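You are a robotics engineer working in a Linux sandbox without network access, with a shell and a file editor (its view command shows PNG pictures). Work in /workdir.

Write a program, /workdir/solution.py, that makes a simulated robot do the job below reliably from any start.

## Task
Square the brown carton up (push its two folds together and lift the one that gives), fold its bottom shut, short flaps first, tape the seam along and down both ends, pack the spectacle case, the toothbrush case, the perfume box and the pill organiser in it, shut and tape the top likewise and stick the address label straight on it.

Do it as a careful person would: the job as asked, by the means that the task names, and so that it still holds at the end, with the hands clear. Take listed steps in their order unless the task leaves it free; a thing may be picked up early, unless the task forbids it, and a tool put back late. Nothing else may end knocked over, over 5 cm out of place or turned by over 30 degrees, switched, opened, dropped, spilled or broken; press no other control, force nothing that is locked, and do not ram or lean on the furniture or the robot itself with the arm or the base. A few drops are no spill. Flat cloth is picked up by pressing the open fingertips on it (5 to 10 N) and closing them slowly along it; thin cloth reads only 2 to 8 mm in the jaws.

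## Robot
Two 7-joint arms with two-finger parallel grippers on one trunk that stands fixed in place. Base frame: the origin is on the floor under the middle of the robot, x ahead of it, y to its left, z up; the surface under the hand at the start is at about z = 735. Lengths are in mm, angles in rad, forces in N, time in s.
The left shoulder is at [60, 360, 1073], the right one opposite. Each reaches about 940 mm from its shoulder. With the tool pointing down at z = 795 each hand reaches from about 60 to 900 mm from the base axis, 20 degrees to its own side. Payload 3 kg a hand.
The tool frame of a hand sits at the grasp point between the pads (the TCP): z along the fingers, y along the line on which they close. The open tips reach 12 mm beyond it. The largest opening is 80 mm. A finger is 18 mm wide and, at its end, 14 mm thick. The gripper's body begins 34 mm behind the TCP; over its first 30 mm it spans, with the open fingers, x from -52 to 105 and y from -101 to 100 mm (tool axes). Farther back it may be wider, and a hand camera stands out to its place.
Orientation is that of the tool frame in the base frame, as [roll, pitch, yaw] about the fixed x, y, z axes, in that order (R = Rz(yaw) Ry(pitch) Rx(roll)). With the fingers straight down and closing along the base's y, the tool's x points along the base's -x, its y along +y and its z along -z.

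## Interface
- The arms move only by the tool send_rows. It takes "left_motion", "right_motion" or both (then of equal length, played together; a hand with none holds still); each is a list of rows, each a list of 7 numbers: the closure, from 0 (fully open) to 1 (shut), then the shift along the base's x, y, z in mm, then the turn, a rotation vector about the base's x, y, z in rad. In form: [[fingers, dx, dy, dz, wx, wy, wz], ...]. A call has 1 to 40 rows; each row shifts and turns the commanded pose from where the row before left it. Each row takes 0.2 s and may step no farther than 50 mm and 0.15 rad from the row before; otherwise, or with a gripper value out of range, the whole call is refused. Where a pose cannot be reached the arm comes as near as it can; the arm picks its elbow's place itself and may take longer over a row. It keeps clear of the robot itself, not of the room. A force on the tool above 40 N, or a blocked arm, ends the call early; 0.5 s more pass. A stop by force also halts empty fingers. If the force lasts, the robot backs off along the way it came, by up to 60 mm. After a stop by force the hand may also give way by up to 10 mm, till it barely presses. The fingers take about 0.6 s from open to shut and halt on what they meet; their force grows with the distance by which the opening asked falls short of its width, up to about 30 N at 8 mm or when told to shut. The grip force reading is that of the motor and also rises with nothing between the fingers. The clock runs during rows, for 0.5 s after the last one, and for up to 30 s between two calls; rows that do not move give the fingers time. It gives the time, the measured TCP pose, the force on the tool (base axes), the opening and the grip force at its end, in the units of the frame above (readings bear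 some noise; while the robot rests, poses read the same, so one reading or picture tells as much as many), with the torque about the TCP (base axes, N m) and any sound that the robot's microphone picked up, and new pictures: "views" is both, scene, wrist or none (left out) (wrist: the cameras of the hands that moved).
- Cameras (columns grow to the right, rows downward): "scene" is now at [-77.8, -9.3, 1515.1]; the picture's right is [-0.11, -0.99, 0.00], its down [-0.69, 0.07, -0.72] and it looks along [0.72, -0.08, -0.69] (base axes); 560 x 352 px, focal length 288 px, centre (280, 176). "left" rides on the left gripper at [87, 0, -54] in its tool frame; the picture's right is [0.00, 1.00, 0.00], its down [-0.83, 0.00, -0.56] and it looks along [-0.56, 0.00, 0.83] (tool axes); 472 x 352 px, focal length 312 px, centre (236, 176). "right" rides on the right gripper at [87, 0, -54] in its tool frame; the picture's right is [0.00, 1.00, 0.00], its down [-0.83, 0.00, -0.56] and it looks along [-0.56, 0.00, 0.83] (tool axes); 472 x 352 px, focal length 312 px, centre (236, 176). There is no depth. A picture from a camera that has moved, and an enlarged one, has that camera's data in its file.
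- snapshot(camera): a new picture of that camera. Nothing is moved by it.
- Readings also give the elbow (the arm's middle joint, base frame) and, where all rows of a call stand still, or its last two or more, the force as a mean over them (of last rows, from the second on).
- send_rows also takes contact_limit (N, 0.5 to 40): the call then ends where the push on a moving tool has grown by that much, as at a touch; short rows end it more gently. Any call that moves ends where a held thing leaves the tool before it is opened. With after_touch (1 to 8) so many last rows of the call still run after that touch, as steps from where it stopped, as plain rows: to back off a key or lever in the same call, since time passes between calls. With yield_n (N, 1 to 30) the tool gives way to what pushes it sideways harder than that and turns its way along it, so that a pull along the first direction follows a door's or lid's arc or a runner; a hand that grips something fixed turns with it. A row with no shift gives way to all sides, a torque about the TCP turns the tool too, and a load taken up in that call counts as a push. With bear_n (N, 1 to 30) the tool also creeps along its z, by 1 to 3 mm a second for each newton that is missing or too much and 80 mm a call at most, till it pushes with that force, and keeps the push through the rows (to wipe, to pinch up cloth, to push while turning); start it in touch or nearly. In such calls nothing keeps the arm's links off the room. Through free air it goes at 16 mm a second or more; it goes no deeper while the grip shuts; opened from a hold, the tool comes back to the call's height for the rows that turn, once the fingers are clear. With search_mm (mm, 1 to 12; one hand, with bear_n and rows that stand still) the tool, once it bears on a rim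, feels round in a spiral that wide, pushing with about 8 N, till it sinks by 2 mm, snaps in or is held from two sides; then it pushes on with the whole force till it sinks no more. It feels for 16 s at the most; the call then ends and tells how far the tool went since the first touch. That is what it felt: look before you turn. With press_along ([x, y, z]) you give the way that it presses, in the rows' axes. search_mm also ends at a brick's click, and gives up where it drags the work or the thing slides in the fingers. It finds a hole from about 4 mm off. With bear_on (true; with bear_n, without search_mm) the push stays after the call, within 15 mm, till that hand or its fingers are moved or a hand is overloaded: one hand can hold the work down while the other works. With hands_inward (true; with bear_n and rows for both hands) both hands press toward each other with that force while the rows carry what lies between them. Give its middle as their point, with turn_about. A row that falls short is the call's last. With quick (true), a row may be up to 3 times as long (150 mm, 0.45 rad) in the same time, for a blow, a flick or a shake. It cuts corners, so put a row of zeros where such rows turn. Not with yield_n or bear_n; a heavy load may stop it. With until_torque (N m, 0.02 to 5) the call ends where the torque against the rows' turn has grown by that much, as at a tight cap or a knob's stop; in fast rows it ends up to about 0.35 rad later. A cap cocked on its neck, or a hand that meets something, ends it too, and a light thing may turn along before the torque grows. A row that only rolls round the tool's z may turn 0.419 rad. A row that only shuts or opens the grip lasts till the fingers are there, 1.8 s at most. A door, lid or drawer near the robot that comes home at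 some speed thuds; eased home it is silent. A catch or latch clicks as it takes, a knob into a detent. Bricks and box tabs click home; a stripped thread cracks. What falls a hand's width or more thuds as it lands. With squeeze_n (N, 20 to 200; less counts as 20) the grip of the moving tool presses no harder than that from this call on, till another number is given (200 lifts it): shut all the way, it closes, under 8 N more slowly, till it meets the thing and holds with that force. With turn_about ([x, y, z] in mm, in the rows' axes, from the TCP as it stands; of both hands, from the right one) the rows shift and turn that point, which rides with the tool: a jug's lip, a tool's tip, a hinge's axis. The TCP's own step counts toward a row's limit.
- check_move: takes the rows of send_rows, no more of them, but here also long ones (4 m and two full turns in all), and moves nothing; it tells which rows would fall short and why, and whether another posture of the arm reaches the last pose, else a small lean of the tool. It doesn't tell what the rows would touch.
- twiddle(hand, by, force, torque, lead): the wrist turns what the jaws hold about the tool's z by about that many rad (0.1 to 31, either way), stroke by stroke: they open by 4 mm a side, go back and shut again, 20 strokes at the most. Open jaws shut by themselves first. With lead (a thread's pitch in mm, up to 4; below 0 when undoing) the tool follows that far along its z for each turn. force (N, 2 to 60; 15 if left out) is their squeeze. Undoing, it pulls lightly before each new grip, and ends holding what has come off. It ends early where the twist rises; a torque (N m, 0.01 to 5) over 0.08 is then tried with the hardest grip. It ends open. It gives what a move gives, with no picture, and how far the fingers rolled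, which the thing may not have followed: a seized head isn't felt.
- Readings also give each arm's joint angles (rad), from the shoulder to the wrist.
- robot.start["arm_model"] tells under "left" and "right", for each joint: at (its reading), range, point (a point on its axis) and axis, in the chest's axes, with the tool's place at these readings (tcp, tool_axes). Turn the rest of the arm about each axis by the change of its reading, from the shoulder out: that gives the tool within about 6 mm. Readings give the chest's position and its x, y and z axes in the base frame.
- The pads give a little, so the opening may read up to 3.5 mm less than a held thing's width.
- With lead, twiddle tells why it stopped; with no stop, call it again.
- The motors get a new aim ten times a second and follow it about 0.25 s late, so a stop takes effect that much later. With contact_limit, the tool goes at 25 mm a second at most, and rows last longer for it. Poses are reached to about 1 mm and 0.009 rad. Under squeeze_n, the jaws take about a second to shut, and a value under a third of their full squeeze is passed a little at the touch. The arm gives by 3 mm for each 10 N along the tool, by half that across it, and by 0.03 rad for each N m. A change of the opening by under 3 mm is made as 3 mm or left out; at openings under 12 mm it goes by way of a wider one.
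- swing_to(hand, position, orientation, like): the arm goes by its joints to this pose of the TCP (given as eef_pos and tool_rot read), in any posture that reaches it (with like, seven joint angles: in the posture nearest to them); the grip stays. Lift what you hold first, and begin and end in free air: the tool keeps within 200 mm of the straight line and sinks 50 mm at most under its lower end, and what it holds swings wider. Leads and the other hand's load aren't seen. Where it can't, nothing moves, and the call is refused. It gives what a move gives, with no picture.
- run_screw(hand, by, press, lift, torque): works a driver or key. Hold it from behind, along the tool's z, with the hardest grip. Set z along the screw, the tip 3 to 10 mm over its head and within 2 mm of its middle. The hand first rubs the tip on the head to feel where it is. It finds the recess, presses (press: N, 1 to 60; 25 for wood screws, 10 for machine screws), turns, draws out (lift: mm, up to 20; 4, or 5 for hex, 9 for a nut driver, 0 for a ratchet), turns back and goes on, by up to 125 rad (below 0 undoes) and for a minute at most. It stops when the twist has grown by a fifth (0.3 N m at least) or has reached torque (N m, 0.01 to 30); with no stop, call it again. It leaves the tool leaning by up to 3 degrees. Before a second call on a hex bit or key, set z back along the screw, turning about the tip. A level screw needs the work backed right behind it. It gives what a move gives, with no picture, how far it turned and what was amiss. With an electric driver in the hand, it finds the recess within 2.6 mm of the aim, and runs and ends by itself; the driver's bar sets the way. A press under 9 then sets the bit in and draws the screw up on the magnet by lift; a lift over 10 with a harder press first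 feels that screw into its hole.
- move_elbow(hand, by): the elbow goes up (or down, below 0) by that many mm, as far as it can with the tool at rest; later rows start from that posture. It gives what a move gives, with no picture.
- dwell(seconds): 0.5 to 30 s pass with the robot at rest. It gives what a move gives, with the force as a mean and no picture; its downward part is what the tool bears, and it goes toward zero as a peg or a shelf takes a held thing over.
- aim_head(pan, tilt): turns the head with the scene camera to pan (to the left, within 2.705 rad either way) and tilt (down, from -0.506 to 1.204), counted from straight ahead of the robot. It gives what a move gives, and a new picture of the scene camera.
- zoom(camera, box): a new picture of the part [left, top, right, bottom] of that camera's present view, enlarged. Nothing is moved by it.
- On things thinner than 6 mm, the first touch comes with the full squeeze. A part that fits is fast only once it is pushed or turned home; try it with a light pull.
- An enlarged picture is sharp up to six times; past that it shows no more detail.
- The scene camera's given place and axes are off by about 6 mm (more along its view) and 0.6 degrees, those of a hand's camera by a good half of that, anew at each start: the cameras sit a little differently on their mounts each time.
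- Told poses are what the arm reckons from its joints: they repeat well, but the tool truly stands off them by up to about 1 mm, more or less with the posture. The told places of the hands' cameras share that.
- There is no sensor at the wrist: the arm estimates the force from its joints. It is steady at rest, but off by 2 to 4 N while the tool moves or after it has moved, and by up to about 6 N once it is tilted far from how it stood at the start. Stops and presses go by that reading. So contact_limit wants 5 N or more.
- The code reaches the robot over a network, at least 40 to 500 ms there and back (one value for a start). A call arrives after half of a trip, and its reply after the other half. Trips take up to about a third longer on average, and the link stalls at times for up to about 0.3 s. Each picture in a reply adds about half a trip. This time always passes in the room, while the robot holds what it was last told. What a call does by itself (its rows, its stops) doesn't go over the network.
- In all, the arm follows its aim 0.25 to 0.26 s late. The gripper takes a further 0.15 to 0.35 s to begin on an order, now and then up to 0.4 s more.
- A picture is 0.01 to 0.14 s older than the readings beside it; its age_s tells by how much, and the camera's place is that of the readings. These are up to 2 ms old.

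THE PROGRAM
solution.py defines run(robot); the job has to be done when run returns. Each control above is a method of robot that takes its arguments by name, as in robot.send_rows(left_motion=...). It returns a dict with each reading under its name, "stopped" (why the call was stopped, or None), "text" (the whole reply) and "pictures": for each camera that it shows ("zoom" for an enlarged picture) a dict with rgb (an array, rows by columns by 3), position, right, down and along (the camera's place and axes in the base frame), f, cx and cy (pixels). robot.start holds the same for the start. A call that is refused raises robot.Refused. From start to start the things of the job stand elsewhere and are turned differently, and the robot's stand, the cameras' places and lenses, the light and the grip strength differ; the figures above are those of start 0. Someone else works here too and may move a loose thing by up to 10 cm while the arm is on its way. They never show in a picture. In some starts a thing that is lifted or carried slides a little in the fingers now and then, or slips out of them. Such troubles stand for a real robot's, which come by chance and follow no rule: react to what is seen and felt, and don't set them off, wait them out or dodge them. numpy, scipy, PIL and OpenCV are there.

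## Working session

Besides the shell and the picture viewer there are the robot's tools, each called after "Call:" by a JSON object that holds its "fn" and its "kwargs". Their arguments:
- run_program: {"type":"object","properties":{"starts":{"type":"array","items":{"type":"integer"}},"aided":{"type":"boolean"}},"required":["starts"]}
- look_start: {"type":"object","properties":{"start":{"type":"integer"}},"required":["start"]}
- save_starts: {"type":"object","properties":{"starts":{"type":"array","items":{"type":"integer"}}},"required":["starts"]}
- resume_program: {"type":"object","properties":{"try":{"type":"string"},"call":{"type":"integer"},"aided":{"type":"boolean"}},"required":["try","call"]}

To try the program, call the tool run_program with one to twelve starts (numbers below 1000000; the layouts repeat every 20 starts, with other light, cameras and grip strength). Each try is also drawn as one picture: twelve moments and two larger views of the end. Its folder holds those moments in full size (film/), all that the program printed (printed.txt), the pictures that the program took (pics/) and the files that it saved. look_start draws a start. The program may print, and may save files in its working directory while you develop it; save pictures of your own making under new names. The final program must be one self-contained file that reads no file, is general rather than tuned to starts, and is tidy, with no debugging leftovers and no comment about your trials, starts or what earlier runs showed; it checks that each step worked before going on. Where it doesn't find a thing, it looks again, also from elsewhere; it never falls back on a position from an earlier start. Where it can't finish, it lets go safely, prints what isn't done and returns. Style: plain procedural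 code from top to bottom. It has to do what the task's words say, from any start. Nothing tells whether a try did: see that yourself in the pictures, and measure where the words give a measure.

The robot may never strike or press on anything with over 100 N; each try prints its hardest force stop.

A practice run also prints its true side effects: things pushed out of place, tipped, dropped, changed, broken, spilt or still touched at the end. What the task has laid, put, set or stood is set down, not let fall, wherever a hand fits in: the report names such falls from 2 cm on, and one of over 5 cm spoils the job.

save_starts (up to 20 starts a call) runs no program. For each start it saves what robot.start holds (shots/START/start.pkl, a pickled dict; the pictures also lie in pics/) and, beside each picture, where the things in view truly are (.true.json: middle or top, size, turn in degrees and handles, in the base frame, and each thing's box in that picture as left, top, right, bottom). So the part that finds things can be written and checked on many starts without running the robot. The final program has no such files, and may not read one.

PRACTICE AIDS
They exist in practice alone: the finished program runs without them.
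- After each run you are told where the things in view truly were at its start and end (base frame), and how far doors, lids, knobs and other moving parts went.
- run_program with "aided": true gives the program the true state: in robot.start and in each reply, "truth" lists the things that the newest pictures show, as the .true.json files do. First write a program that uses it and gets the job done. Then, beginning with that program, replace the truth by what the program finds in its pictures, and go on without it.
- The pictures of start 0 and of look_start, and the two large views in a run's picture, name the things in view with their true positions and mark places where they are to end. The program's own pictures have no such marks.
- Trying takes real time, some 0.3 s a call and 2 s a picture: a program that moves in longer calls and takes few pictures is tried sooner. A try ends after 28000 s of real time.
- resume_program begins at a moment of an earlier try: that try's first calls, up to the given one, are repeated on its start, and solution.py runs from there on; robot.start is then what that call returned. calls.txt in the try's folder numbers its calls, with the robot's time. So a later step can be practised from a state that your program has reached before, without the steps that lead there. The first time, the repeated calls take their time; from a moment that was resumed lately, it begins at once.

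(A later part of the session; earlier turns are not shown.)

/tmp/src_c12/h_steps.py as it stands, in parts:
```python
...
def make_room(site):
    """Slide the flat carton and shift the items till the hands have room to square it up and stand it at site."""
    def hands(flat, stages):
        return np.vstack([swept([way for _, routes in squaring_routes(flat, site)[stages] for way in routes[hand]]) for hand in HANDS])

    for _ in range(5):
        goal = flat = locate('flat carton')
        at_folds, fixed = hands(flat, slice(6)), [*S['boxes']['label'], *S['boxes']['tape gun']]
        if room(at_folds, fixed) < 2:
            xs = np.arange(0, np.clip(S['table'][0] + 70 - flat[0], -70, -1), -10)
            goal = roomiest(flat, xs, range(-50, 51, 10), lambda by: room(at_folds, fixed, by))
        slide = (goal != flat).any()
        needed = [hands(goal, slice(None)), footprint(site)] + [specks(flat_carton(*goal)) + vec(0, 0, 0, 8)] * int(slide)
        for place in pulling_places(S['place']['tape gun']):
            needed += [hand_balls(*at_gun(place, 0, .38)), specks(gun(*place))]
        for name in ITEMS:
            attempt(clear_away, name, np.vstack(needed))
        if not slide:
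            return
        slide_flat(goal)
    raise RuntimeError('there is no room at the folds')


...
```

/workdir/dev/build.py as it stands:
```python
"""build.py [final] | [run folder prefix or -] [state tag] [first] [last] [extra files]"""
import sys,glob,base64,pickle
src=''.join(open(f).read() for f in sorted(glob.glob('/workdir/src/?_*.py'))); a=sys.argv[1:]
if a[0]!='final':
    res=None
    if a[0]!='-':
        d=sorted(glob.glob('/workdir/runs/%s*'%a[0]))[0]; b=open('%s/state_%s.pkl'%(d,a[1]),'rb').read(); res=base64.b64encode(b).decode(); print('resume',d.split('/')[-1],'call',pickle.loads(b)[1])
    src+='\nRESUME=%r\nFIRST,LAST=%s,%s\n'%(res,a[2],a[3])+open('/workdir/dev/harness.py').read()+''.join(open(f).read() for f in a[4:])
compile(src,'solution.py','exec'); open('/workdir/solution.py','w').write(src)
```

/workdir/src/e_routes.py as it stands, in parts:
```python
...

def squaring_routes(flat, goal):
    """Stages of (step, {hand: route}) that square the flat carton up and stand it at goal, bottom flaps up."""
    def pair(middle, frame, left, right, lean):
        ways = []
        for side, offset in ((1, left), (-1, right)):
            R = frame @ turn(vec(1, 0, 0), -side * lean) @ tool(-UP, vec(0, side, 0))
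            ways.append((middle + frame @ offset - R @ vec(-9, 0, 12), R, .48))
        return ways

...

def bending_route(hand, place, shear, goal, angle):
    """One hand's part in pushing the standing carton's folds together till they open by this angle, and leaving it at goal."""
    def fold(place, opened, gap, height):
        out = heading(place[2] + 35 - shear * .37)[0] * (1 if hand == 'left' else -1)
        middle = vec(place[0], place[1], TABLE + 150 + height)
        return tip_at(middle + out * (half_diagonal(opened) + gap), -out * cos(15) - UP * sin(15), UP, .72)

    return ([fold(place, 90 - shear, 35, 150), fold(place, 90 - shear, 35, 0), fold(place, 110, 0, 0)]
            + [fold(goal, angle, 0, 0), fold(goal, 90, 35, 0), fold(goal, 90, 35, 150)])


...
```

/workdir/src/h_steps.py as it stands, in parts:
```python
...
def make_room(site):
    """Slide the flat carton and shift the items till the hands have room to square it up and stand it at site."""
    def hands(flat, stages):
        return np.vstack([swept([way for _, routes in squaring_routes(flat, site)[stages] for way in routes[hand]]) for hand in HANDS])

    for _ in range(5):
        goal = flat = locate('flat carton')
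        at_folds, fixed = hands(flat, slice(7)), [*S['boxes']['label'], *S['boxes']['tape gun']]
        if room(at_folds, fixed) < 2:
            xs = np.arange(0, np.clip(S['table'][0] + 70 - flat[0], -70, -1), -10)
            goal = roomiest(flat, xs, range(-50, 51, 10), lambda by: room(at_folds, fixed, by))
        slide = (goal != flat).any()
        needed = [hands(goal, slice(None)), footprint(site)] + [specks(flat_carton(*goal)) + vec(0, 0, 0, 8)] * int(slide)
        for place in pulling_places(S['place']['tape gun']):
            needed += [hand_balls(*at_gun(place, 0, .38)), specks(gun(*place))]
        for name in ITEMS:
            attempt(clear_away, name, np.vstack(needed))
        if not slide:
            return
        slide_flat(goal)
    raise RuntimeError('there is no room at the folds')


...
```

```bash
cd /workdir; cp -r src /tmp/src_c13; python3 - <<'E'
exec(open('/workdir/dev/ed.py').read())
old=open('/tmp/src_c12/e_routes.py').read(); new=open('src/e_routes.py').read()
a,b='def squaring_routes','def bending_route'
new=new[:new.index(a)]+old[old.index(a):old.index(b)]+new[new.index(b):]
open('src/e_routes.py','w').write(new)
s=open('src/h_steps.py').read().replace('hands(flat, slice(7))','hands(flat, slice(6))'); open('src/h_steps.py','w').write(s)
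E
sed -n 24,62p src/e_routes.py; cat src/d_see.py; cat dev/harness.py; cat dev/g5.py
```

```text
def squaring_routes(flat, goal):
    """Stages of (step, {hand: route}) that square the flat carton up and stand it at goal, bottom flaps up."""
    def pair(middle, frame, left, right, lean):
        ways = []
        for side, offset in ((1, left), (-1, right)):
            R = frame @ turn(vec(1, 0, 0), -side * lean) @ tool(-UP, vec(0, side, 0))
            ways.append((middle + frame @ offset - R @ vec(-9, 0, 12), R, .45))
        return ways

    def folds(angle, push):
        """Where the two folds are when the walls have opened by this angle and the right fold has risen."""
        tilt = angle * .415
        return (vec(-12, 205 - 240 * (1 - cos(tilt)) - push, 3.5 + 240 * sin(tilt) + min(angle, 1)),
                vec(-12, -205 + 170 * (1 - cos(angle - tilt)) + push, 9 + 170 * sin(angle - tilt) - min(angle, 3)))

    def lying(angle, push, height=0):
        return pair(vec(flat[0], flat[1], TABLE + height), turn(UP, flat[2]), *folds(angle, push), 7)

    def carried(x, y, z, angle, lean, roll, yaw):
        half = half_diagonal(angle) - 2
        return pair(vec(x, y, z), turn(UP, yaw) @ turn(vec(0, 1, 0), roll), vec(-12, half, 0), vec(-12, -half, 0), lean)

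    start = vec(flat[0], flat[1], TABLE) + turn(UP, flat[2]) @ (sum(folds(60, 3)) / 2 * vec(0, 1, 1))
    air, down = vec(goal[0] - 50, goal[1] + 40, 950), vec(goal[0], goal[1], TABLE + HALF_HIGH + FLAP + .5)
    yaw = goal[2] - 53
    keys = np.array([(*start, 60, 7, 0, flat[2]), (*(start + air)[:2] / 2, 940, 75, 50, 0, flat[2] / 2),
                     (*air, 85, 90, 0, 0), (*air, 95, 90, 90, 0), (*down + 26 * UP, 126, 90, 90, yaw),
                     (*down, 126, 90, 90, yaw), (*down, 60, 90, 90, yaw)])
    stages = [(45, [lying(0, -9, 130)]), (15, [lying(0, -9, 45), lying(0, -9, 10)]), (5, [lying(0, -9)]), (4, [lying(0, 7)]),
              (5, [lying(6, 7), lying(12, 7), lying(20, 6), lying(28, 5)]), (10, [lying(45, 4), lying(60, 3)])]
    for a, b, n in zip(keys, keys[1:], (16, 12, 20, 14, 5, 20)):
        stages.append((45, [carried(*key) for key in np.linspace(a, b, n + 1)[1:]]))
    stages.append((45, [[raised(way, 150 * UP) for way in stages[-1][1][-1]]]))
    return [(step, {hand: [both[i] for both in ways] for i, hand in enumerate(HANDS)}) for step, ways in stages]


def bending_route(hand, place, shear, goal, angle):
    """One hand's part in pushing the standing carton's folds together till they open by this angle, and leaving it at goal."""
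    def fold(place, opened, gap, height):
# ---------------------------------------------------------------- pictures

# Colours against the table's grey, as (least hue, most hue, least saturation, most saturation, least brightness).
COLOURS = {'carton': (15, 48, .25, 9, .08), 'tape': (20, 47, .78, 9, .1), 'gun': (-15, 50, .52, 9, .08),
           'hub': (-20, 17, .45, 9, .12),
           'spectacle case': (-170, -105, .22, 9, .1), 'perfume box': (-55, 4, .12, .55, .45),
           'toothbrush case': (155, 205, .32, 9, .1), 'pill organiser': (46, 75, .65, 9, .2),
           'label': (-180, 180, 0, .2, 1.22), 'paper': (-180, 180, 0, .22, .65), 'not dark': (-180, 180, 0, 9, .65)}


def project(view, points, mount=None):
    """Pixels and depths of points; mount is the camera's error as a shift and a rotation vector."""
    mount = S['mount'][view['camera']] if mount is None else mount
    local = ((points - view['position']) @ view['axes'].T - mount[:3]) @ Rotation.from_rotvec(mount[3:]).as_matrix()
    depth = np.maximum(local[..., 2:], 5.)
    return view['f'] * local[..., :2] / depth + vec(view['cx'] - .5, view['cy'] - .5), depth[..., 0]


def on_level(view, pixel, z):
    """Where the ray through a pixel meets the height z."""
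    mount = S['mount'][view['camera']]
    ray = vec(pixel[0] + .5 - view['cx'], pixel[1] + .5 - view['cy'], view['f'])
    ray = Rotation.from_rotvec(mount[3:]).apply(ray) @ view['axes']
    origin = view['position'] + mount[:3] @ view['axes']
    return origin + ray * (z - origin[2]) / min(ray[2], -1e-6)


def sample(image, pixels):
    """An image's values at these pixels, and nan outside it."""
    grid = np.clip(pixels, -9, 9999).astype(np.float32).reshape(-1, 1 if pixels.ndim < 3 else pixels.shape[-2], 2)
    values = cv2.remap(image.astype(np.float32), grid, None, cv2.INTER_LINEAR, borderValue=(np.nan,) * 3)
    return values.reshape(pixels.shape[:-1] + image.shape[2:])


def silhouette(view, boxes):
    image = np.zeros(view['rgb'].shape[:2], np.uint8)
    for pixels in project(view, boxes)[0]:
        cv2.fillConvexPoly(image, cv2.convexHull(np.clip(pixels * 8, -1e5, 1e5).astype(np.int32)), 1, shift=3)
    return image


def hidden_by_robot(view):
    """The pixels that the robot itself covers."""
    hidden = np.zeros(view['rgb'].shape[:2], np.uint8)
    for hand in HANDS:
        p, R = pose(hand)
        half = S[hand + '_width'] / 2
        fingers = [block((-11, side * (half - 1), -36), (11, side * (half + thick), tip), R.T, p)
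                   for side in (1, -1) for thick, tip in ((18, 14), (30, -12))]
        hidden |= silhouette(view, np.array(fingers))
        if hand == view['camera']:
            continue
        arm = np.c_[arm_balls(hand, joints(hand)), ARM_RADII]
        limbs = [np.linspace(arm[i], arm[j], 6) for i, j in ((0, 1), (4, 5), (5, 7), (5, 8), (6, 9), (9, 10))]
        balls = np.vstack(limbs + [arm, hand_balls(p, R)[6:]])
        for pixel, depth, radius in zip(*project(view, balls[:, :3]), balls[:, 3]):
            if depth > radius and np.abs(pixel).max() < 1e4:
                cv2.circle(hidden, (int(pixel[0]), int(pixel[1])), int(view['f'] * (radius + 6) / depth), 1, -1)
    return hidden > 0


def make_view(camera, picture):
    view = dict(picture, camera=camera, axes=np.array([picture[k] for k in ('right', 'down', 'along')], float))
    view['hidden'] = hidden_by_robot(view)
    return view


def set_white(views):
    """Take a camera's grey from the middle of the table."""
    near, right, left = S['table']
    grid = np.mgrid[near + 20:near + 340:40j, right + 230:left - 100:60j].reshape(2, -1).T
    points = np.c_[grid, np.full(len(grid), TABLE)]
    colours = np.vstack([sample(np.where(v['hidden'][..., None], np.nan, v['rgb']), project(v, points)[0]) for v in views])
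    logs = np.log(colours[np.isfinite(colours).all(1)] + 5)
    greys = logs[np.ptp(logs, axis=1) < .28]
    white = np.median(greys if len(greys) > 20 else logs, axis=0)
    for reach in (.2, .12, .08):
        off = logs - white
        near = (np.ptp(off, axis=1) < reach) & (np.abs(off[:, 1]) < .3)
        white = np.median(logs[near], axis=0) if near.any() else white
    S['white'][views[0]['camera']] = np.exp(white) - 5


def mask(view, colour):
    """Which pixels have this colour."""
    if colour not in view:
        light = cv2.GaussianBlur(view['rgb'].astype(np.float32), (0, 0), .8) / S['white'][view['camera']]
        r, g, b = np.log(light + .02).transpose(2, 0, 1)
        x, y = (2 * r - g - b) / 6 ** .5, (g - b) / 2 ** .5
        hue0, hue1, pale, deep, dark = COLOURS[colour]
        saturation = np.hypot(x, y)
        view[colour] = (((np.degrees(np.arctan2(y, x)) - hue0) % 360 <= hue1 - hue0) & (saturation >= pale) & (saturation < deep)
                        & (light.max(2) > dark))
    return view[colour]


def outline(view, boxes, colour, reach):
    """Match points on the outline of the boxes with the nearest border of the colour, within reach mm.

    Gives the points (as two corners and a share), the normals in mm a pixel, the matched pixels and the number tried.
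    """
    pixels = project(view, boxes)[0]
    ends, shares = [], []
    for k, corners in enumerate(pixels):
        hull = cv2.convexHull(corners.astype(np.float32), returnPoints=False)[:, 0]
        for i, j in zip(hull, np.roll(hull, -1)):
            n = min(int(np.linalg.norm(corners[j] - corners[i]) / 5), 150)
            ends += [(8 * k + i, 8 * k + j)] * n
            shares += list((np.arange(n) + .5) / n)
    ends, shares = np.array(ends + [(0, 7)]), np.array(shares + [.5])[:, None]
    a, b = boxes.reshape(-1, 3)[ends.T]
    at, depth = project(view, a + (b - a) * shares)
    along = np.diff(pixels.reshape(-1, 2)[ends], axis=1)[:, 0]
    normal = along[:, ::-1] * vec(1, -1) / (np.linalg.norm(along, axis=1, keepdims=True) + 1e-9)
    scale = depth / view['f']
    offsets = np.linspace(-1, 1, 41) * np.maximum(reach / scale, 2.5)[:, None]
    lines = at[:, None] + offsets[..., None] * normal[:, None]
    seen = (sample(silhouette(view, boxes), at + 2.5 * normal) < .1) & (sample(view['hidden'], lines).sum(1) == 0)
    profile = sample(cv2.GaussianBlur(mask(view, colour).astype(np.float32), (0, 0), 1), lines) - .5
    steps = (profile[:, :-1] >= 0) & (profile[:, 1:] < 0)
    rows, i = np.arange(len(at)), np.where(steps, np.abs(np.arange(40) - 19.5), 99).argmin(1)
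    found = seen & steps[rows, i]
    part = profile[rows, i] / (profile[rows, i] - profile[rows, i + 1] + 1e-9)
    border = lines[rows, i] + part[:, None] * (lines[rows, i + 1] - lines[rows, i])
    return ends[found], shares[found], (normal * scale[:, None])[found], border[found], seen.sum()


def fit(model, guess, spread, colour, views, reaches=(14, 8, 4), cameras=()):
    """Fit model(*values) to the borders of a colour, and with it the mounts of the named cameras.

    The values stay within about spread of the guess. Gives them and the share of the outline that matches.
    """
    n = len(guess)
    values = np.r_[guess, np.zeros(6 * len(cameras))]
    prior = values.copy()
    spread = np.r_[spread, np.ravel([vec(4, 4, 7, .008, .008, .008) * (1 if c == 'scene' else .55) for c in cameras])]

    def errors(values):
        corners = model(*values[:n]).reshape(-1, 3)
        mounts = dict(zip(cameras, values[n:].reshape(-1, 6)))
        out = []
        for view, (ends, shares, normal, border, _) in zip(views, matches):
            a, b = corners[ends.T]
            out.append(((project(view, a + (b - a) * shares, mounts.get(view['camera']))[0] - border) * normal).sum(1))
        return np.concatenate(out)

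    def cost(values):
        off = errors(values)
        return np.r_[np.sign(off) * np.sqrt(np.log1p((off * 4 / reach) ** 2)), 2 * (values - prior) / spread]

    for reach in reaches:
        matches = [outline(view, model(*values[:n]), colour, reach) for view in views]
        values = least_squares(cost, values, x_scale=spread, max_nfev=12).x
        S['mount'].update(zip(cameras, values[n:].reshape(-1, 6)))
    return values[:n], (np.abs(errors(values)) < 2.5).sum() / max(sum(match[4] for match in matches), 25)


def search(model, starts, colour, views):
    """From each start, shift and turn the model till it covers the most of the colour; the best come first."""
    gains = [np.where(view['hidden'], 0, mask(view, colour) * 2 - 1).astype(np.int8) for view in views]

    def cover(values):
        boxes = model(*values)
        return sum((silhouette(view, boxes) * gain).sum() for view, gain in zip(views, gains))

    results = []
    for start in starts:
        values = np.array(start, float)
        best = cover(values)
        for step in (24, 12, 6, 3):
            for _ in range(8):
                trials = values + np.eye(3, len(values))[[0, 1, 2, 0, 1, 2]] * vec(1, 1, .6, -1, -1, -.6)[:, None] * step
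                scores = [cover(trial) for trial in trials]
                if max(scores) <= best:
                    break
                values, best = trials[np.argmax(scores)], max(scores)
        results.append((best, values))
    return [values for _, values in sorted(results, key=lambda result: -result[0])]


def on_feeder(view, place):
    """The share of the feeder round a label at this place that is dark, as it should be."""
    rim = (silhouette(view, feeder(*place[:2], 0)) > silhouette(view, label(*place[:2], 0))) & ~view['hidden']
    return (rim & ~mask(view, 'not dark')).sum() / max(rim.sum(), 1)


def patches(view, colour, z, area):
    """The places, at height z, of the patches of a colour that are about area mm2 large in the picture."""
    image = cv2.morphologyEx((mask(view, colour) & ~view['hidden']).astype(np.uint8), cv2.MORPH_OPEN, np.ones((2, 2), np.uint8))
    _, _, stats, middles = cv2.connectedComponentsWithStats(image)
    found = []
    for pixels, middle in zip(stats[1:, cv2.CC_STAT_AREA], middles[1:]):
        place = on_level(view, middle, z)
        ratio = pixels * (project(view, place)[1] / view['f']) ** 2 / area
        if .15 < ratio < 3 and 380 < place[0] < 1200 and abs(place[1]) < 850 and (colour != 'label' or on_feeder(view, place) > .45):
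            found.append((abs(np.log(ratio)), place))
    return [place for _, place in sorted(found, key=lambda patch: patch[0])[:4]]



# ---- dev harness
import pickle, base64, builtins, traceback, time
from PIL import Image
np.set_printoptions(precision=1, suppress=True, linewidth=200)
TR = {}; N = [0]
def log(*a):
    with open('log.txt', 'a') as f: builtins.print('[%d]' % N[0], *a, file=f)
_call = call
def extra():
    return ' | '.join(l for l in S['text'].split('\n') if not any(l.startswith(k) for k in('time_s','left_','right_','chest','head pan','pictures','stops so')) and 'joints allow' not in l).replace('the force on the tool changed by as much as was asked','touch').replace("; the commanded pose now lies on the row's line, as far along as the tool got",'')[:170]
def call(name, **k):
    N[0] += 1
    r = _call(name, **k); t = r.get('truth')
    if t:
        t = t['things'] if isinstance(t, dict) else t
        TR.update({x['name']: x for x in t}); S['seen'] = [x['name'] for x in t]
    if name in ('send_rows', 'swing_to') and (r.get('stopped') or 'reach' in r['text'] or 'thud' in r['text'] or 'crack' in r['text']): log('  ', name, extra())
    return r
def show(tag=''):
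    log(tag, *['%s p%s F%s w%s g%s' % (h[0], np.array(S[h+'_eef_pos']), np.array(S[h+'_contact_force']), S[h+'_width'], S[h+'_grasp_force']) for h in HANDS], extra())
def true_place(name):
    try:
        if name in ITEMS: t = TR[name]; return vec(*t['centre'][:2], t['yaw'])
        if name == 'tape gun': t = TR['red tape gun']; return vec(*t['handles'][0][:2], t['yaw'])
        if name == 'label': t = TR['address label']; return vec(*t['centre'][:2], t['yaw'] + 90)
        c = TR['brown carton']
        if name == 'flat carton': return vec(*(vec(*c['centre'][:2]) + 85 * heading(c['yaw'])[0][:2]), c['yaw'] + 90)
        return vec(*(vec(*c['centre']) - (1 if c['centre'][2] < 830 else -1) * 86.75 * np.cross(UP, heading(c['yaw'])[0]))[:2], c['yaw'])
    except KeyError: return None
def err(name, p):
    t = true_place(name)
    return '' if t is None else 'err %s' % vec(*(p - t)[:2], wrap(p[2] - t[2]))
def true_flaps():
    k = 't' if S['upright'] else 'b'
    return ' '.join(n.split()[2][:2] + '=%g' % t['now'] for n, t in sorted(TR.items()) if 'now' in t and n in S.get('seen', ()) and n.split()[3][0] == k)
def save(view, name, boxes=None, colour=None):
    im = view['rgb'].copy()
    if colour: m = mask(view, colour).astype(np.uint8); im[(m - cv2.erode(m, np.ones((3, 3), np.uint8))) > 0] = (0, 255, 255); im[view['hidden']] //= 2
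    if boxes is not None: s = silhouette(view, boxes); im[(s - cv2.erode(s, np.ones((3, 3), np.uint8))) > 0] = (255, 0, 0)
    Image.fromarray(im).save(name + '.png')
_fit = fit
def fit(model, guess, spread, colour, views, *a):
    v, m = _fit(model, guess, spread, colour, views, *a); S['fit'] = (v, m)
    S.setdefault('fits', []).append(round(float(m), 2))
    for i, view in enumerate(views[:3]): save(view, 'f%03d_%d' % (N[0], i), model(*v), colour)
    if len(a) > 1 or len(guess) > 3 or len(views) > 1: pickle.dump(dict(views=[{k: x for k, x in w.items() if k not in COLOURS} for w in views], S=state(), TR=dict(TR), guess=guess), open('f%03d.pkl' % N[0], 'wb'))
    return v, m
_locate = locate
def locate(name, *hands):
    S['fits'] = []; p = _locate(name, *hands); log(name, hands or '', p, err(name, p), S['fits']); return p
_measure = measure_carton
def measure_carton(flaps, *hands):
    S['fits'] = []
    try: return _measure(flaps, *hands)
    finally: v = S['fit'][0]; log('carton', v, err('carton', v[:3]), S['fits'], true_flaps())
_hub = hub
def hub():
    h = _hub(); t = TR.get('red tape gun'); o = ''
    if t and 'red tape gun' in S['seen']:
        p, R = pose('right'); G = GUN_GRASP[1] @ R.T; H = G @ (vec(*t['handles'][0]) - p); D = G @ (vec(*t['centre']) - t['handles'][0]); o = 'true tcp %s dir %s' % (-H, D)
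    b = S.get('hub', h); log('hub', h.sum(), '%.3f' % ((h ^ b).sum() / max((h | b).sum(), 1)), o, 'grip', S['right_grasp_force'], 'F', S['right_contact_force']); return h
_ml = measure_label
def measure_label():
    S['fits'] = []
    try: return _ml()
    finally: t = TR.get('address label', {}); log('label on', S['fit'][0], err('label', S['fit'][0]), S['fits'], t.get('tilt'), t.get('foot_top_z'))
_plan = plan
def plan(hand, routes, *a, **k):
    r = _plan(hand, routes, *a, **k)
    if r[0] > 25 and S.get('verbose'): log('   plan', hand, '%.1f' % r[0], r[1])
    return r
def print(*a): log('PRINT', *a); builtins.print(*a)
_taped = taped
def taped():
    r = _taped(); log('taped', r, '%.2f' % S['contrasts'].min() if r and S['contrasts'].min() > .2 else (100 * S.pop('contrasts')).astype(int).tolist()); return r
_inside = lies_inside
def lies_inside(name, place):
    r = _inside(name, place); share, view = S.pop('inside'); log('inside', name, '%.2f' % share); save(view, 'in%03d' % N[0], None, name); return r
_press = press_roller
def press_roller(*a):
    n = N[0]; r = _press(*a); log('press %.1f in %d' % (r @ a[1], N[0] - n), S.pop('lags'), 'F', S['right_contact_force']); return r
_move = move
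def move(routes, *a, **k):
    r = _move(routes, *a, **k)
    for h in routes:
        miss = S[h + '_eef_pos'] - S['aim'][h][0]
        if np.linalg.norm(miss) > 9: log('   MISS', h, miss, 'F', S[h + '_contact_force'], S[h + '_joint angles'])
    if S.get('verbose'): show(' '.join('%s=%g' % (n.split()[2][:2], t['now']) for n, t in TR.items() if 'wall' in n and n in S['seen']))
    return r
def state():
    return {k: ({a: b for a, b in v.items() if a in ('position', 'axes', 'f', 'cx', 'cy', 'camera')} | {'rgb': v['rgb'].shape} if k == 'head' else v) for k, v in S.items() if k not in ('robot', 'pictures', 'truth', 'text', 'fit', 'fits')}
def mark(tag):
    pickle.dump((state(), N[0]), open('state_%s.pkl' % tag, 'wb')); log('== mark', tag, 't=%d' % S['time_s'])
def restore(robot):
    begin(robot)
    if RESUME:
        s, N[0] = pickle.loads(base64.b64decode(RESUME)); S.update(s); S['head']['rgb'] = np.zeros(S['head']['rgb'], np.uint8); S['text'] = ''
def run(robot):
    restore(robot)
    try:
        for i, step in list(enumerate(STEPS))[FIRST:LAST]:
            log('##', step[0]); attempt(*step[2:], tries=step[1]); mark(i + 1)
        if 'extra_step' in globals(): extra_step()
    except Exception as e: log('FAILED',repr(e),[(f.name,f.lineno) for f in traceback.extract_tb(e.__traceback__)][1:]); show()

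def extra_step():
    place = locate('tape gun'); S['home'] = place
    grasp_gun(); release_gun(S['place']['tape gun']); place = S['home'] = S['place']['tape gun']
    d = (30, -22, 175, 50)[int(S['place']['spectacle case'][1]) % 4]
    roll = place[:2] + 130 * heading(place[2])[0][:2] + vec(12, 0)
    goal = vec(*(roll - (130 if d < 90 else 95) * heading(place[2] + d)[0][:2]), place[2] + d); log('goal', d, goal)
    up, down = hanging_route(place, 1), hanging_route(goal, -1)[::-1]
    way = [(up[0][0] + 150 * UP, up[0][1], .38), (*up[0][:2], .38)] + up
    enter('right', [way]); go('right', way[1], step=10); grip('right', 1., squeeze_n=20); S['held']['right'] = up[0][:2]
    go('right', *up, step=12); go('right', *enter('right', [down]), step=8)
    del S['held']['right']; grip('right', .55, squeeze_n=200); shift('right', 150 * UP); rest('right'); head_view(); log(TR['red tape gun']); mark('flipped')
    attempt(tape, tries=1); mark(6); head_view(); log(TR['red tape gun'])
```

```bash
cd /workdir; python3 dev/build.py - - 0 16
```

```text
(no output)
```

Call:
{"fn": "run_program", "kwargs": {"starts": [51,55,56,57,60,61,62,63], "aided": true}}

```text
start 51: the program ran to its end; ended at 1152 s after 644 calls; force stops 0; side effects: none; picture: runs/109_start51/film.png
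truly, at the start (base frame, mm): brown carton middle [681.0, 51.0, 737.0], turned -87.0 degrees; spectacle case middle [734.0, 364.0, 752.0], turned 178.0 degrees; brown carton inside top [637.0, 49.0, 823.0], turned -87.0 degrees; toothbrush case middle [699.0, -358.0, 748.0], turned -94.0 degrees; perfume box middle [700.0, 249.0, 753.0], turned -137.0 degrees; pill organiser middle [641.0, -369.0, 746.0], turned -93.0 degrees; address label middle [870.0, 265.0, 810.0], turned -78.0 degrees; brown carton back bottom flap middle [597.0, -124.0, 747.0], turned to 0.0 degrees (shut 90.0, open 0.0); brown carton back wall middle [691.0, -118.0, 747.0], turned to 178.0 degrees (shut 90.0, open 0.0); brown carton back top flap middle [785.0, -113.0, 747.0], turned to 0.0 degrees (shut 90.0, open 0.0); brown carton front bottom flap middle [588.0, 46.0, 737.0], turned to 0.0 degrees (shut 90.0, open 0.0); brown carton left bottom flap middle [589.0, 81.0, 744.0], turned to 0.0 degrees (shut 90.0, open 0.0); brown carton left wall middle [679.0, 86.0, 744.0], turned to 2.0 degrees (shut 90.0, open 0.0); brown carton left top flap middle [769.0, 92.0, 744.0], turned to 0.0 degrees (shut 90.0, open 0.0); red tape gun middle [817.0, -394.0, 764.0], turned -89.0 degrees; label feeder middle [895.0, 270.0, 772.0], turned -78.0 degrees
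truly, at the end (base frame, mm): brown carton middle [756.0, 26.0, 787.0], turned -52.0 degrees; address label middle [653.0, -56.0, 840.0], turned -141.0 degrees
truly, parts that move: brown carton back bottom flap turns from 90 (shut) to 0 (open) degrees: 0 at the start, -0.5 to 90.3 on the way, 90 at the end; brown carton back wall turns from 90 (shut) to 0 (open) degrees: 178 at the start, 50.8 to 178 on the way, 90.2 at the end; brown carton back top flap turns from 90 (shut) to 0 (open) degrees: 0 at the start, -73 to 90.3 on the way, 90.2 at the end; brown carton front bottom flap turns from 90 (shut) to 0 (open) degrees: 0 at the start, -1.4 to 90.3 on the way, 90 at the end; brown carton left bottom flap turns from 90 (shut) to 0 (open) degrees: 0 at the start, 0 to 99.1 on the way, 89.7 at the end; brown carton left wall turns from 90 (shut) to 0 (open) degrees: 2 at the start, 2 to 129.2 on the way, 89.8 at the end; brown carton left top flap turns from 90 (shut) to 0 (open) degrees: 0 at the start, 0 to 96.1 on the way, 89.9 at the end; brown carton front top flap turns from 90 (shut) to 0 (open) degrees: 0 at the start, -74 to 90.3 on the way, 90.2 at the end
Trying again, because something is in the way of the fingers
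Trying again, because a move was stopped: stopped in row 10 (right hand): the held thing left the tool; the commanded pose is now the measured one

start 55: the program ran to its end; ended at 1049 s after 539 calls; force stops 0; side effects: none; picture: runs/109_start55/film.png
truly, at the start (base frame, mm): spectacle case middle [770.0, 271.0, 752.0], turned 172.0 degrees; brown carton inside top [699.0, -43.0, 823.0], turned -85.0 degrees; toothbrush case middle [809.0, -458.0, 748.0], turned -89.0 degrees; perfume box middle [840.0, 164.0, 753.0], turned 66.0 degrees; pill organiser middle [714.0, -547.0, 746.0], turned -65.0 degrees; address label middle [947.0, 223.0, 810.0], turned -72.0 degrees; brown carton back bottom flap middle [665.0, -216.0, 747.0], turned to 0.0 degrees (shut 90.0, open 0.0); brown carton back wall middle [759.0, -208.0, 747.0], turned to 178.0 degrees (shut 90.0, open 0.0); brown carton front bottom flap middle [650.0, -47.0, 737.0], turned to 0.0 degrees (shut 90.0, open 0.0); brown carton left bottom flap middle [651.0, -12.0, 744.0], turned to 0.0 degrees (shut 90.0, open 0.0); brown carton back top flap middle [852.0, -200.0, 747.0], turned to 0.0 degrees (shut 90.0, open 0.0); brown carton left wall middle [741.0, -4.0, 744.0], turned to 2.0 degrees (shut 90.0, open 0.0); brown carton front top flap middle [837.0, -31.0, 737.0], turned to 0.0 degrees (shut 90.0, open 0.0)
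truly, at the end (base frame, mm): brown carton middle [789.0, -15.0, 787.0], turned -53.0 degrees; address label middle [684.0, -93.0, 840.0], turned -142.0 degrees
truly, parts that move: brown carton back bottom flap turns from 90 (shut) to 0 (open) degrees: 0 at the start, -1.4 to 90.3 on the way, 90 at the end; brown carton back wall turns from 90 (shut) to 0 (open) degrees: 178 at the start, 50.9 to 178 on the way, 90.3 at the end; brown carton front bottom flap turns from 90 (shut) to 0 (open) degrees: 0 at the start, -1.3 to 90.3 on the way, 90 at the end; brown carton left bottom flap turns from 90 (shut) to 0 (open) degrees: 0 at the start, 0 to 97.7 on the way, 89.7 at the end; brown carton back top flap turns from 90 (shut) to 0 (open) degrees: 0 at the start, -73.8 to 90.3 on the way, 90.2 at the end; brown carton left wall turns from 90 (shut) to 0 (open) degrees: 2 at the start, 2 to 129.1 on the way, 89.7 at the end; brown carton front top flap turns from 90 (shut) to 0 (open) degrees: 0 at the start, -70.9 to 90.3 on the way, 90.2 at the end; brown carton left top flap turns from 90 (shut) to 0 (open) degrees: 0 at the start, 0 to 94.4 on the way, 89.9 at the end

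start 56: the program ran to its end; ended at 958 s after 485 calls; force stops 0; side effects: none; picture: runs/109_start56/film.png
truly, at the start (base frame, mm): brown carton middle [737.0, 53.0, 737.0], turned -90.0 degrees; spectacle case middle [622.0, 313.0, 752.0], turned -88.0 degrees; brown carton inside top [692.0, 53.0, 823.0], turned -90.0 degrees; toothbrush case middle [692.0, -372.0, 748.0], turned -92.0 degrees; perfume box middle [729.0, 304.0, 753.0], turned 129.0 degrees; pill organiser middle [603.0, -428.0, 746.0], turned 126.0 degrees; address label middle [837.0, 313.0, 810.0], turned -90.0 degrees; brown carton back bottom flap middle [643.0, -117.0, 747.0], turned to 0.0 degrees (shut 90.0, open 0.0); brown carton left bottom flap middle [647.0, 88.0, 744.0], turned to 0.0 degrees (shut 90.0, open 0.0); brown carton back wall middle [737.0, -117.0, 747.0], turned to 178.0 degrees (shut 90.0, open 0.0); brown carton front bottom flap middle [643.0, 53.0, 737.0], turned to 0.0 degrees (shut 90.0, open 0.0); brown carton left wall middle [737.0, 88.0, 744.0], turned to 2.0 degrees (shut 90.0, open 0.0); brown carton back top flap middle [831.0, -117.0, 747.0], turned to 0.0 degrees (shut 90.0, open 0.0); label feeder middle [863.0, 313.0, 772.0], turned -90.0 degrees; brown carton left top flap middle [827.0, 88.0, 744.0], turned to 0.0 degrees (shut 90.0, open 0.0); brown carton front top flap middle [831.0, 53.0, 737.0], turned to 0.0 degrees (shut 90.0, open 0.0)
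truly, at the end (base frame, mm): brown carton middle [753.0, 30.0, 787.0], turned -50.0 degrees; address label middle [652.0, -57.0, 840.0], turned -140.0 degrees
truly, parts that move: brown carton back bottom flap turns from 90 (shut) to 0 (open) degrees: 0 at the start, -0.5 to 90.3 on the way, 90 at the end; brown carton left bottom flap turns from 90 (shut) to 0 (open) degrees: 0 at the start, 0 to 98.9 on the way, 89.7 at the end; brown carton back wall turns from 90 (shut) to 0 (open) degrees: 178 at the start, 50.9 to 178 on the way, 90.3 at the end; brown carton front bottom flap turns from 90 (shut) to 0 (open) degrees: 0 at the start, -1.5 to 90.3 on the way, 90 at the end; brown carton left wall turns from 90 (shut) to 0 (open) degrees: 2 at the start, 2 to 129.1 on the way, 89.7 at the end; brown carton back top flap turns from 90 (shut) to 0 (open) degrees: 0 at the start, -74.1 to 90.3 on the way, 90.2 at the end; brown carton left top flap turns from 90 (shut) to 0 (open) degrees: 0 at the start, -0.5 to 96.6 on the way, 89.9 at the end; brown carton front top flap turns from 90 (shut) to 0 (open) degrees: 0 at the start, -69.9 to 90.3 on the way, 90.2 at the end

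start 57: the program ran to its end; ended at 1027 s after 523 calls; force stops 0; side effects: none; picture: runs/109_start57/film.png
truly, at the start (base frame, mm): brown carton middle [671.0, 37.0, 737.0], turned -75.0 degrees; spectacle case middle [600.0, 315.0, 752.0], turned -87.0 degrees; brown carton inside top [628.0, 25.0, 823.0], turned -75.0 degrees; toothbrush case middle [694.0, -362.0, 748.0], turned -98.0 degrees; perfume box middle [745.0, 358.0, 753.0], turned -38.0 degrees; pill organiser middle [601.0, -351.0, 746.0], turned -98.0 degrees; address label middle [886.0, 332.0, 810.0], turned -92.0 degrees; brown carton back bottom flap middle [623.0, -151.0, 747.0], turned to 0.0 degrees (shut 90.0, open 0.0); brown carton back wall middle [714.0, -128.0, 747.0], turned to 178.0 degrees (shut 90.0, open 0.0); brown carton left bottom flap middle [575.0, 48.0, 744.0], turned to 0.0 degrees (shut 90.0, open 0.0); brown carton front bottom flap middle [580.0, 13.0, 737.0], turned to 0.0 degrees (shut 90.0, open 0.0); brown carton left wall middle [662.0, 71.0, 744.0], turned to 2.0 degrees (shut 90.0, open 0.0); brown carton back top flap middle [805.0, -104.0, 747.0], turned to 0.0 degrees (shut 90.0, open 0.0); brown carton left top flap middle [749.0, 94.0, 744.0], turned to 0.0 degrees (shut 90.0, open 0.0); brown carton front top flap middle [762.0, 61.0, 737.0], turned to 0.0 degrees (shut 90.0, open 0.0)
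truly, at the end (base frame, mm): brown carton middle [758.0, 21.0, 787.0], turned -51.0 degrees; address label middle [658.0, -66.0, 840.0], turned -140.0 degrees
truly, parts that move: brown carton back bottom flap turns from 90 (shut) to 0 (open) degrees: 0 at the start, -0.6 to 90.3 on the way, 90 at the end; brown carton back wall turns from 90 (shut) to 0 (open) degrees: 178 at the start, 50.2 to 178 on the way, 90.1 at the end; brown carton left bottom flap turns from 90 (shut) to 0 (open) degrees: 0 at the start, 0 to 98.7 on the way, 89.7 at the end; brown carton front bottom flap turns from 90 (shut) to 0 (open) degrees: 0 at the start, -1.2 to 90.3 on the way, 90 at the end; brown carton left wall turns from 90 (shut) to 0 (open) degrees: 2 at the start, 2 to 129.8 on the way, 89.9 at the end; brown carton back top flap turns from 90 (shut) to 0 (open) degrees: 0 at the start, -72.6 to 90.3 on the way, 90.2 at the end; brown carton left top flap turns from 90 (shut) to 0 (open) degrees: 0 at the start, -0.2 to 93.7 on the way, 89.9 at the end; brown carton front top flap turns from 90 (shut) to 0 (open) degrees: 0 at the start, -70.4 to 90.3 on the way, 90.2 at the end
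Trying again, because a swing was stopped: stopped (right hand): the held thing left the tool; the commanded pose is now the measured one

start 60: the program ran to its end; ended at 1336 s after 582 calls; force stops 0; side effects: none; picture: runs/109_start60/film.png
truly, at the start (base frame, mm): brown carton middle [703.0, -30.0, 737.0], turned -99.0 degrees; spectacle case middle [616.0, 215.0, 752.0], turned -89.0 degrees; brown carton inside top [659.0, -24.0, 823.0], turned -99.0 degrees; toothbrush case middle [669.0, -424.0, 748.0], turned -88.0 degrees; perfume box middle [706.0, 298.0, 753.0], turned -166.0 degrees; pill organiser middle [606.0, -430.0, 746.0], turned 81.0 degrees; address label middle [848.0, 165.0, 810.0], turned -89.0 degrees; brown carton back bottom flap middle [585.0, -184.0, 747.0], turned to 0.0 degrees (shut 90.0, open 0.0); brown carton right bottom flap middle [583.0, -220.0, 740.0], turned to -0.0 degrees (shut 90.0, open 0.0); brown carton back wall middle [678.0, -198.0, 747.0], turned to 178.0 degrees (shut 90.0, open 0.0); brown carton left bottom flap middle [619.0, 18.0, 744.0], turned to 0.0 degrees (shut 90.0, open 0.0); brown carton front bottom flap middle [610.0, -16.0, 737.0], turned to 0.0 degrees (shut 90.0, open 0.0); brown carton left wall middle [708.0, 4.0, 744.0], turned to 2.0 degrees (shut 90.0, open 0.0); brown carton back top flap middle [770.0, -212.0, 747.0], turned to 0.0 degrees (shut 90.0, open 0.0); label feeder middle [874.0, 165.0, 772.0], turned -89.0 degrees; brown carton left top flap middle [797.0, -9.0, 744.0], turned to 0.0 degrees (shut 90.0, open 0.0)
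truly, at the end (base frame, mm): brown carton middle [760.0, -50.0, 787.0], turned -56.0 degrees; address label middle [650.0, -125.0, 840.0], turned -146.0 degrees
truly, parts that move: brown carton back bottom flap turns from 90 (shut) to 0 (open) degrees: 0 at the start, -0.9 to 90.3 on the way, 90 at the end; brown carton right bottom flap turns from 90 (shut) to 0 (open) degrees: -0 at the start, -0 to 93.7 on the way, 89.7 at the end; brown carton back wall turns from 90 (shut) to 0 (open) degrees: 178 at the start, 89.9 to 178 on the way, 90.1 at the end; brown carton left bottom flap turns from 90 (shut) to 0 (open) degrees: 0 at the start, 0 to 96.9 on the way, 89.7 at the end; brown carton front bottom flap turns from 90 (shut) to 0 (open) degrees: 0 at the start, -1.3 to 90.3 on the way, 90 at the end; brown carton left wall turns from 90 (shut) to 0 (open) degrees: 2 at the start, 2 to 90.1 on the way, 89.9 at the end; brown carton back top flap turns from 90 (shut) to 0 (open) degrees: 0 at the start, -73 to 90.3 on the way, 90.2 at the end; brown carton left top flap turns from 90 (shut) to 0 (open) degrees: 0 at the start, 0 to 93.9 on the way, 89.9 at the end
Trying again, because a move was stopped: stopped in row 9 (right hand): the held thing left the tool; the commanded pose is now the measured one

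start 61: the program ran to its end; ended at 908 s after 502 calls; force stops 0; side effects: none; picture: runs/109_start61/film.png
truly, at the start (base frame, mm): brown carton middle [689.0, 52.0, 737.0], turned -82.0 degrees; spectacle case middle [638.0, 292.0, 752.0], turned -79.0 degrees; brown carton inside top [645.0, 46.0, 823.0], turned -82.0 degrees; toothbrush case middle [706.0, -333.0, 748.0], turned -93.0 degrees; perfume box middle [745.0, 278.0, 753.0], turned 81.0 degrees; pill organiser middle [620.0, -339.0, 746.0], turned 113.0 degrees; address label middle [872.0, 321.0, 810.0], turned -108.0 degrees; brown carton back bottom flap middle [619.0, -129.0, 747.0], turned to 0.0 degrees (shut 90.0, open 0.0); brown carton left bottom flap middle [595.0, 74.0, 744.0], turned to 0.0 degrees (shut 90.0, open 0.0); brown carton left wall middle [684.0, 87.0, 744.0], turned to 2.0 degrees (shut 90.0, open 0.0); brown carton back wall middle [712.0, -116.0, 747.0], turned to 178.0 degrees (shut 90.0, open 0.0); brown carton front bottom flap middle [596.0, 39.0, 737.0], turned to 0.0 degrees (shut 90.0, open 0.0); brown carton left top flap middle [773.0, 99.0, 744.0], turned to 0.0 degrees (shut 90.0, open 0.0); brown carton front top flap middle [782.0, 65.0, 737.0], turned to 0.0 degrees (shut 90.0, open 0.0); brown carton back top flap middle [805.0, -103.0, 747.0], turned to 0.0 degrees (shut 90.0, open 0.0); label feeder middle [897.0, 314.0, 772.0], turned -108.0 degrees
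truly, at the end (base frame, mm): brown carton middle [755.0, 29.0, 787.0], turned -50.0 degrees; address label middle [652.0, -56.0, 840.0], turned -140.0 degrees
truly, parts that move: brown carton back bottom flap turns from 90 (shut) to 0 (open) degrees: 0 at the start, -0.9 to 90.3 on the way, 90 at the end; brown carton left bottom flap turns from 90 (shut) to 0 (open) degrees: 0 at the start, 0 to 97.9 on the way, 89.7 at the end; brown carton left wall turns from 90 (shut) to 0 (open) degrees: 2 at the start, 2 to 129.4 on the way, 89.8 at the end; brown carton back wall turns from 90 (shut) to 0 (open) degrees: 178 at the start, 50.6 to 178 on the way, 90.2 at the end; brown carton front bottom flap turns from 90 (shut) to 0 (open) degrees: 0 at the start, -1.5 to 90.3 on the way, 90 at the end; brown carton left top flap turns from 90 (shut) to 0 (open) degrees: 0 at the start, -0.2 to 96.4 on the way, 89.9 at the end; brown carton front top flap turns from 90 (shut) to 0 (open) degrees: 0 at the start, -71.2 to 90.3 on the way, 90.2 at the end; brown carton back top flap turns from 90 (shut) to 0 (open) degrees: 0 at the start, -73 to 90.3 on the way, 90.2 at the end

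start 62: the program ran to its end; ended at 984 s after 538 calls; force stops 0; side effects: none; picture: runs/109_start62/film.png
truly, at the start (base frame, mm): brown carton middle [698.0, 14.0, 737.0], turned -77.0 degrees; spectacle case middle [678.0, 262.0, 752.0], turned -82.0 degrees; brown carton inside top [655.0, 3.0, 823.0], turned -77.0 degrees; toothbrush case middle [794.0, -379.0, 748.0], turned -77.0 degrees; perfume box middle [797.0, 283.0, 753.0], turned 127.0 degrees; pill organiser middle [706.0, -405.0, 746.0], turned 109.0 degrees; address label middle [898.0, 250.0, 810.0], turned -89.0 degrees; brown carton back bottom flap middle [646.0, -173.0, 747.0], turned to 0.0 degrees (shut 90.0, open 0.0); brown carton back wall middle [737.0, -152.0, 747.0], turned to 178.0 degrees (shut 90.0, open 0.0); brown carton left bottom flap middle [603.0, 27.0, 744.0], turned to 0.0 degrees (shut 90.0, open 0.0); brown carton back top flap middle [829.0, -130.0, 747.0], turned to 0.0 degrees (shut 90.0, open 0.0); brown carton left wall middle [690.0, 48.0, 744.0], turned to 2.0 degrees (shut 90.0, open 0.0); brown carton front bottom flap middle [607.0, -8.0, 737.0], turned to 0.0 degrees (shut 90.0, open 0.0); brown carton left top flap middle [778.0, 68.0, 744.0], turned to 0.0 degrees (shut 90.0, open 0.0); brown carton front top flap middle [790.0, 35.0, 737.0], turned to 0.0 degrees (shut 90.0, open 0.0); label feeder middle [924.0, 250.0, 772.0], turned -89.0 degrees
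truly, at the end (base frame, mm): brown carton middle [761.0, -33.0, 787.0], turned -57.0 degrees; address label middle [650.0, -102.0, 840.0], turned -148.0 degrees
truly, parts that move: brown carton back bottom flap turns from 90 (shut) to 0 (open) degrees: 0 at the start, -1.4 to 90.3 on the way, 90 at the end; brown carton back wall turns from 90 (shut) to 0 (open) degrees: 178 at the start, 50.7 to 178 on the way, 90.2 at the end; brown carton left bottom flap turns from 90 (shut) to 0 (open) degrees: 0 at the start, 0 to 97.4 on the way, 89.7 at the end; brown carton back top flap turns from 90 (shut) to 0 (open) degrees: 0 at the start, -73 to 90.3 on the way, 90.2 at the end; brown carton left wall turns from 90 (shut) to 0 (open) degrees: 2 at the start, 2 to 129.3 on the way, 89.8 at the end; brown carton front bottom flap turns from 90 (shut) to 0 (open) degrees: 0 at the start, -0.9 to 90.3 on the way, 90 at the end; brown carton left top flap turns from 90 (shut) to 0 (open) degrees: 0 at the start, 0 to 95 on the way, 89.9 at the end; brown carton front top flap turns from 90 (shut) to 0 (open) degrees: 0 at the start, -72.2 to 90.3 on the way, 90.2 at the end

start 63: the program ran to its end; ended at 927 s after 515 calls; force stops 0; side effects: none; picture: runs/109_start63/film.png
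truly, at the start (base frame, mm): brown carton middle [737.0, 53.0, 737.0], turned -90.0 degrees; spectacle case middle [622.0, 313.0, 752.0], turned -88.0 degrees; brown carton inside top [692.0, 53.0, 823.0], turned -90.0 degrees; toothbrush case middle [692.0, -372.0, 748.0], turned -92.0 degrees; perfume box middle [723.0, 221.0, 753.0], turned -14.0 degrees; pill organiser middle [617.0, -357.0, 746.0], turned -93.0 degrees; address label middle [837.0, 313.0, 810.0], turned -90.0 degrees; brown carton back bottom flap middle [643.0, -117.0, 747.0], turned to 0.0 degrees (shut 90.0, open 0.0); brown carton right bottom flap middle [647.0, -152.0, 740.0], turned to -0.0 degrees (shut 90.0, open 0.0); brown carton back wall middle [737.0, -117.0, 747.0], turned to 178.0 degrees (shut 90.0, open 0.0); brown carton front bottom flap middle [643.0, 53.0, 737.0], turned to 0.0 degrees (shut 90.0, open 0.0); brown carton left bottom flap middle [647.0, 88.0, 744.0], turned to 0.0 degrees (shut 90.0, open 0.0); brown carton back top flap middle [831.0, -117.0, 747.0], turned to 0.0 degrees (shut 90.0, open 0.0); brown carton left wall middle [737.0, 88.0, 744.0], turned to 2.0 degrees (shut 90.0, open 0.0); label feeder middle [863.0, 313.0, 772.0], turned -90.0 degrees
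truly, at the end (base frame, mm): brown carton middle [754.0, 30.0, 787.0], turned -50.0 degrees; address label middle [653.0, -54.0, 840.0], turned -140.0 degrees
truly, parts that move: brown carton back bottom flap turns from 90 (shut) to 0 (open) degrees: 0 at the start, -0.4 to 90.3 on the way, 90 at the end; brown carton right bottom flap turns from 90 (shut) to 0 (open) degrees: -0 at the start, -0 to 93 on the way, 89.7 at the end; brown carton back wall turns from 90 (shut) to 0 (open) degrees: 178 at the start, 51 to 178 on the way, 90.2 at the end; brown carton front bottom flap turns from 90 (shut) to 0 (open) degrees: 0 at the start, -1.4 to 90.3 on the way, 90 at the end; brown carton left bottom flap turns from 90 (shut) to 0 (open) degrees: 0 at the start, 0 to 97.9 on the way, 89.7 at the end; brown carton back top flap turns from 90 (shut) to 0 (open) degrees: 0 at the start, -73.8 to 90.3 on the way, 90.2 at the end; brown carton left wall turns from 90 (shut) to 0 (open) degrees: 2 at the start, 2 to 129 on the way, 89.8 at the end; brown carton left top flap turns from 90 (shut) to 0 (open) degrees: 0 at the start, -0.2 to 95 on the way, 89.9 at the end
Trying again, because something is in the way of the fingers
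```

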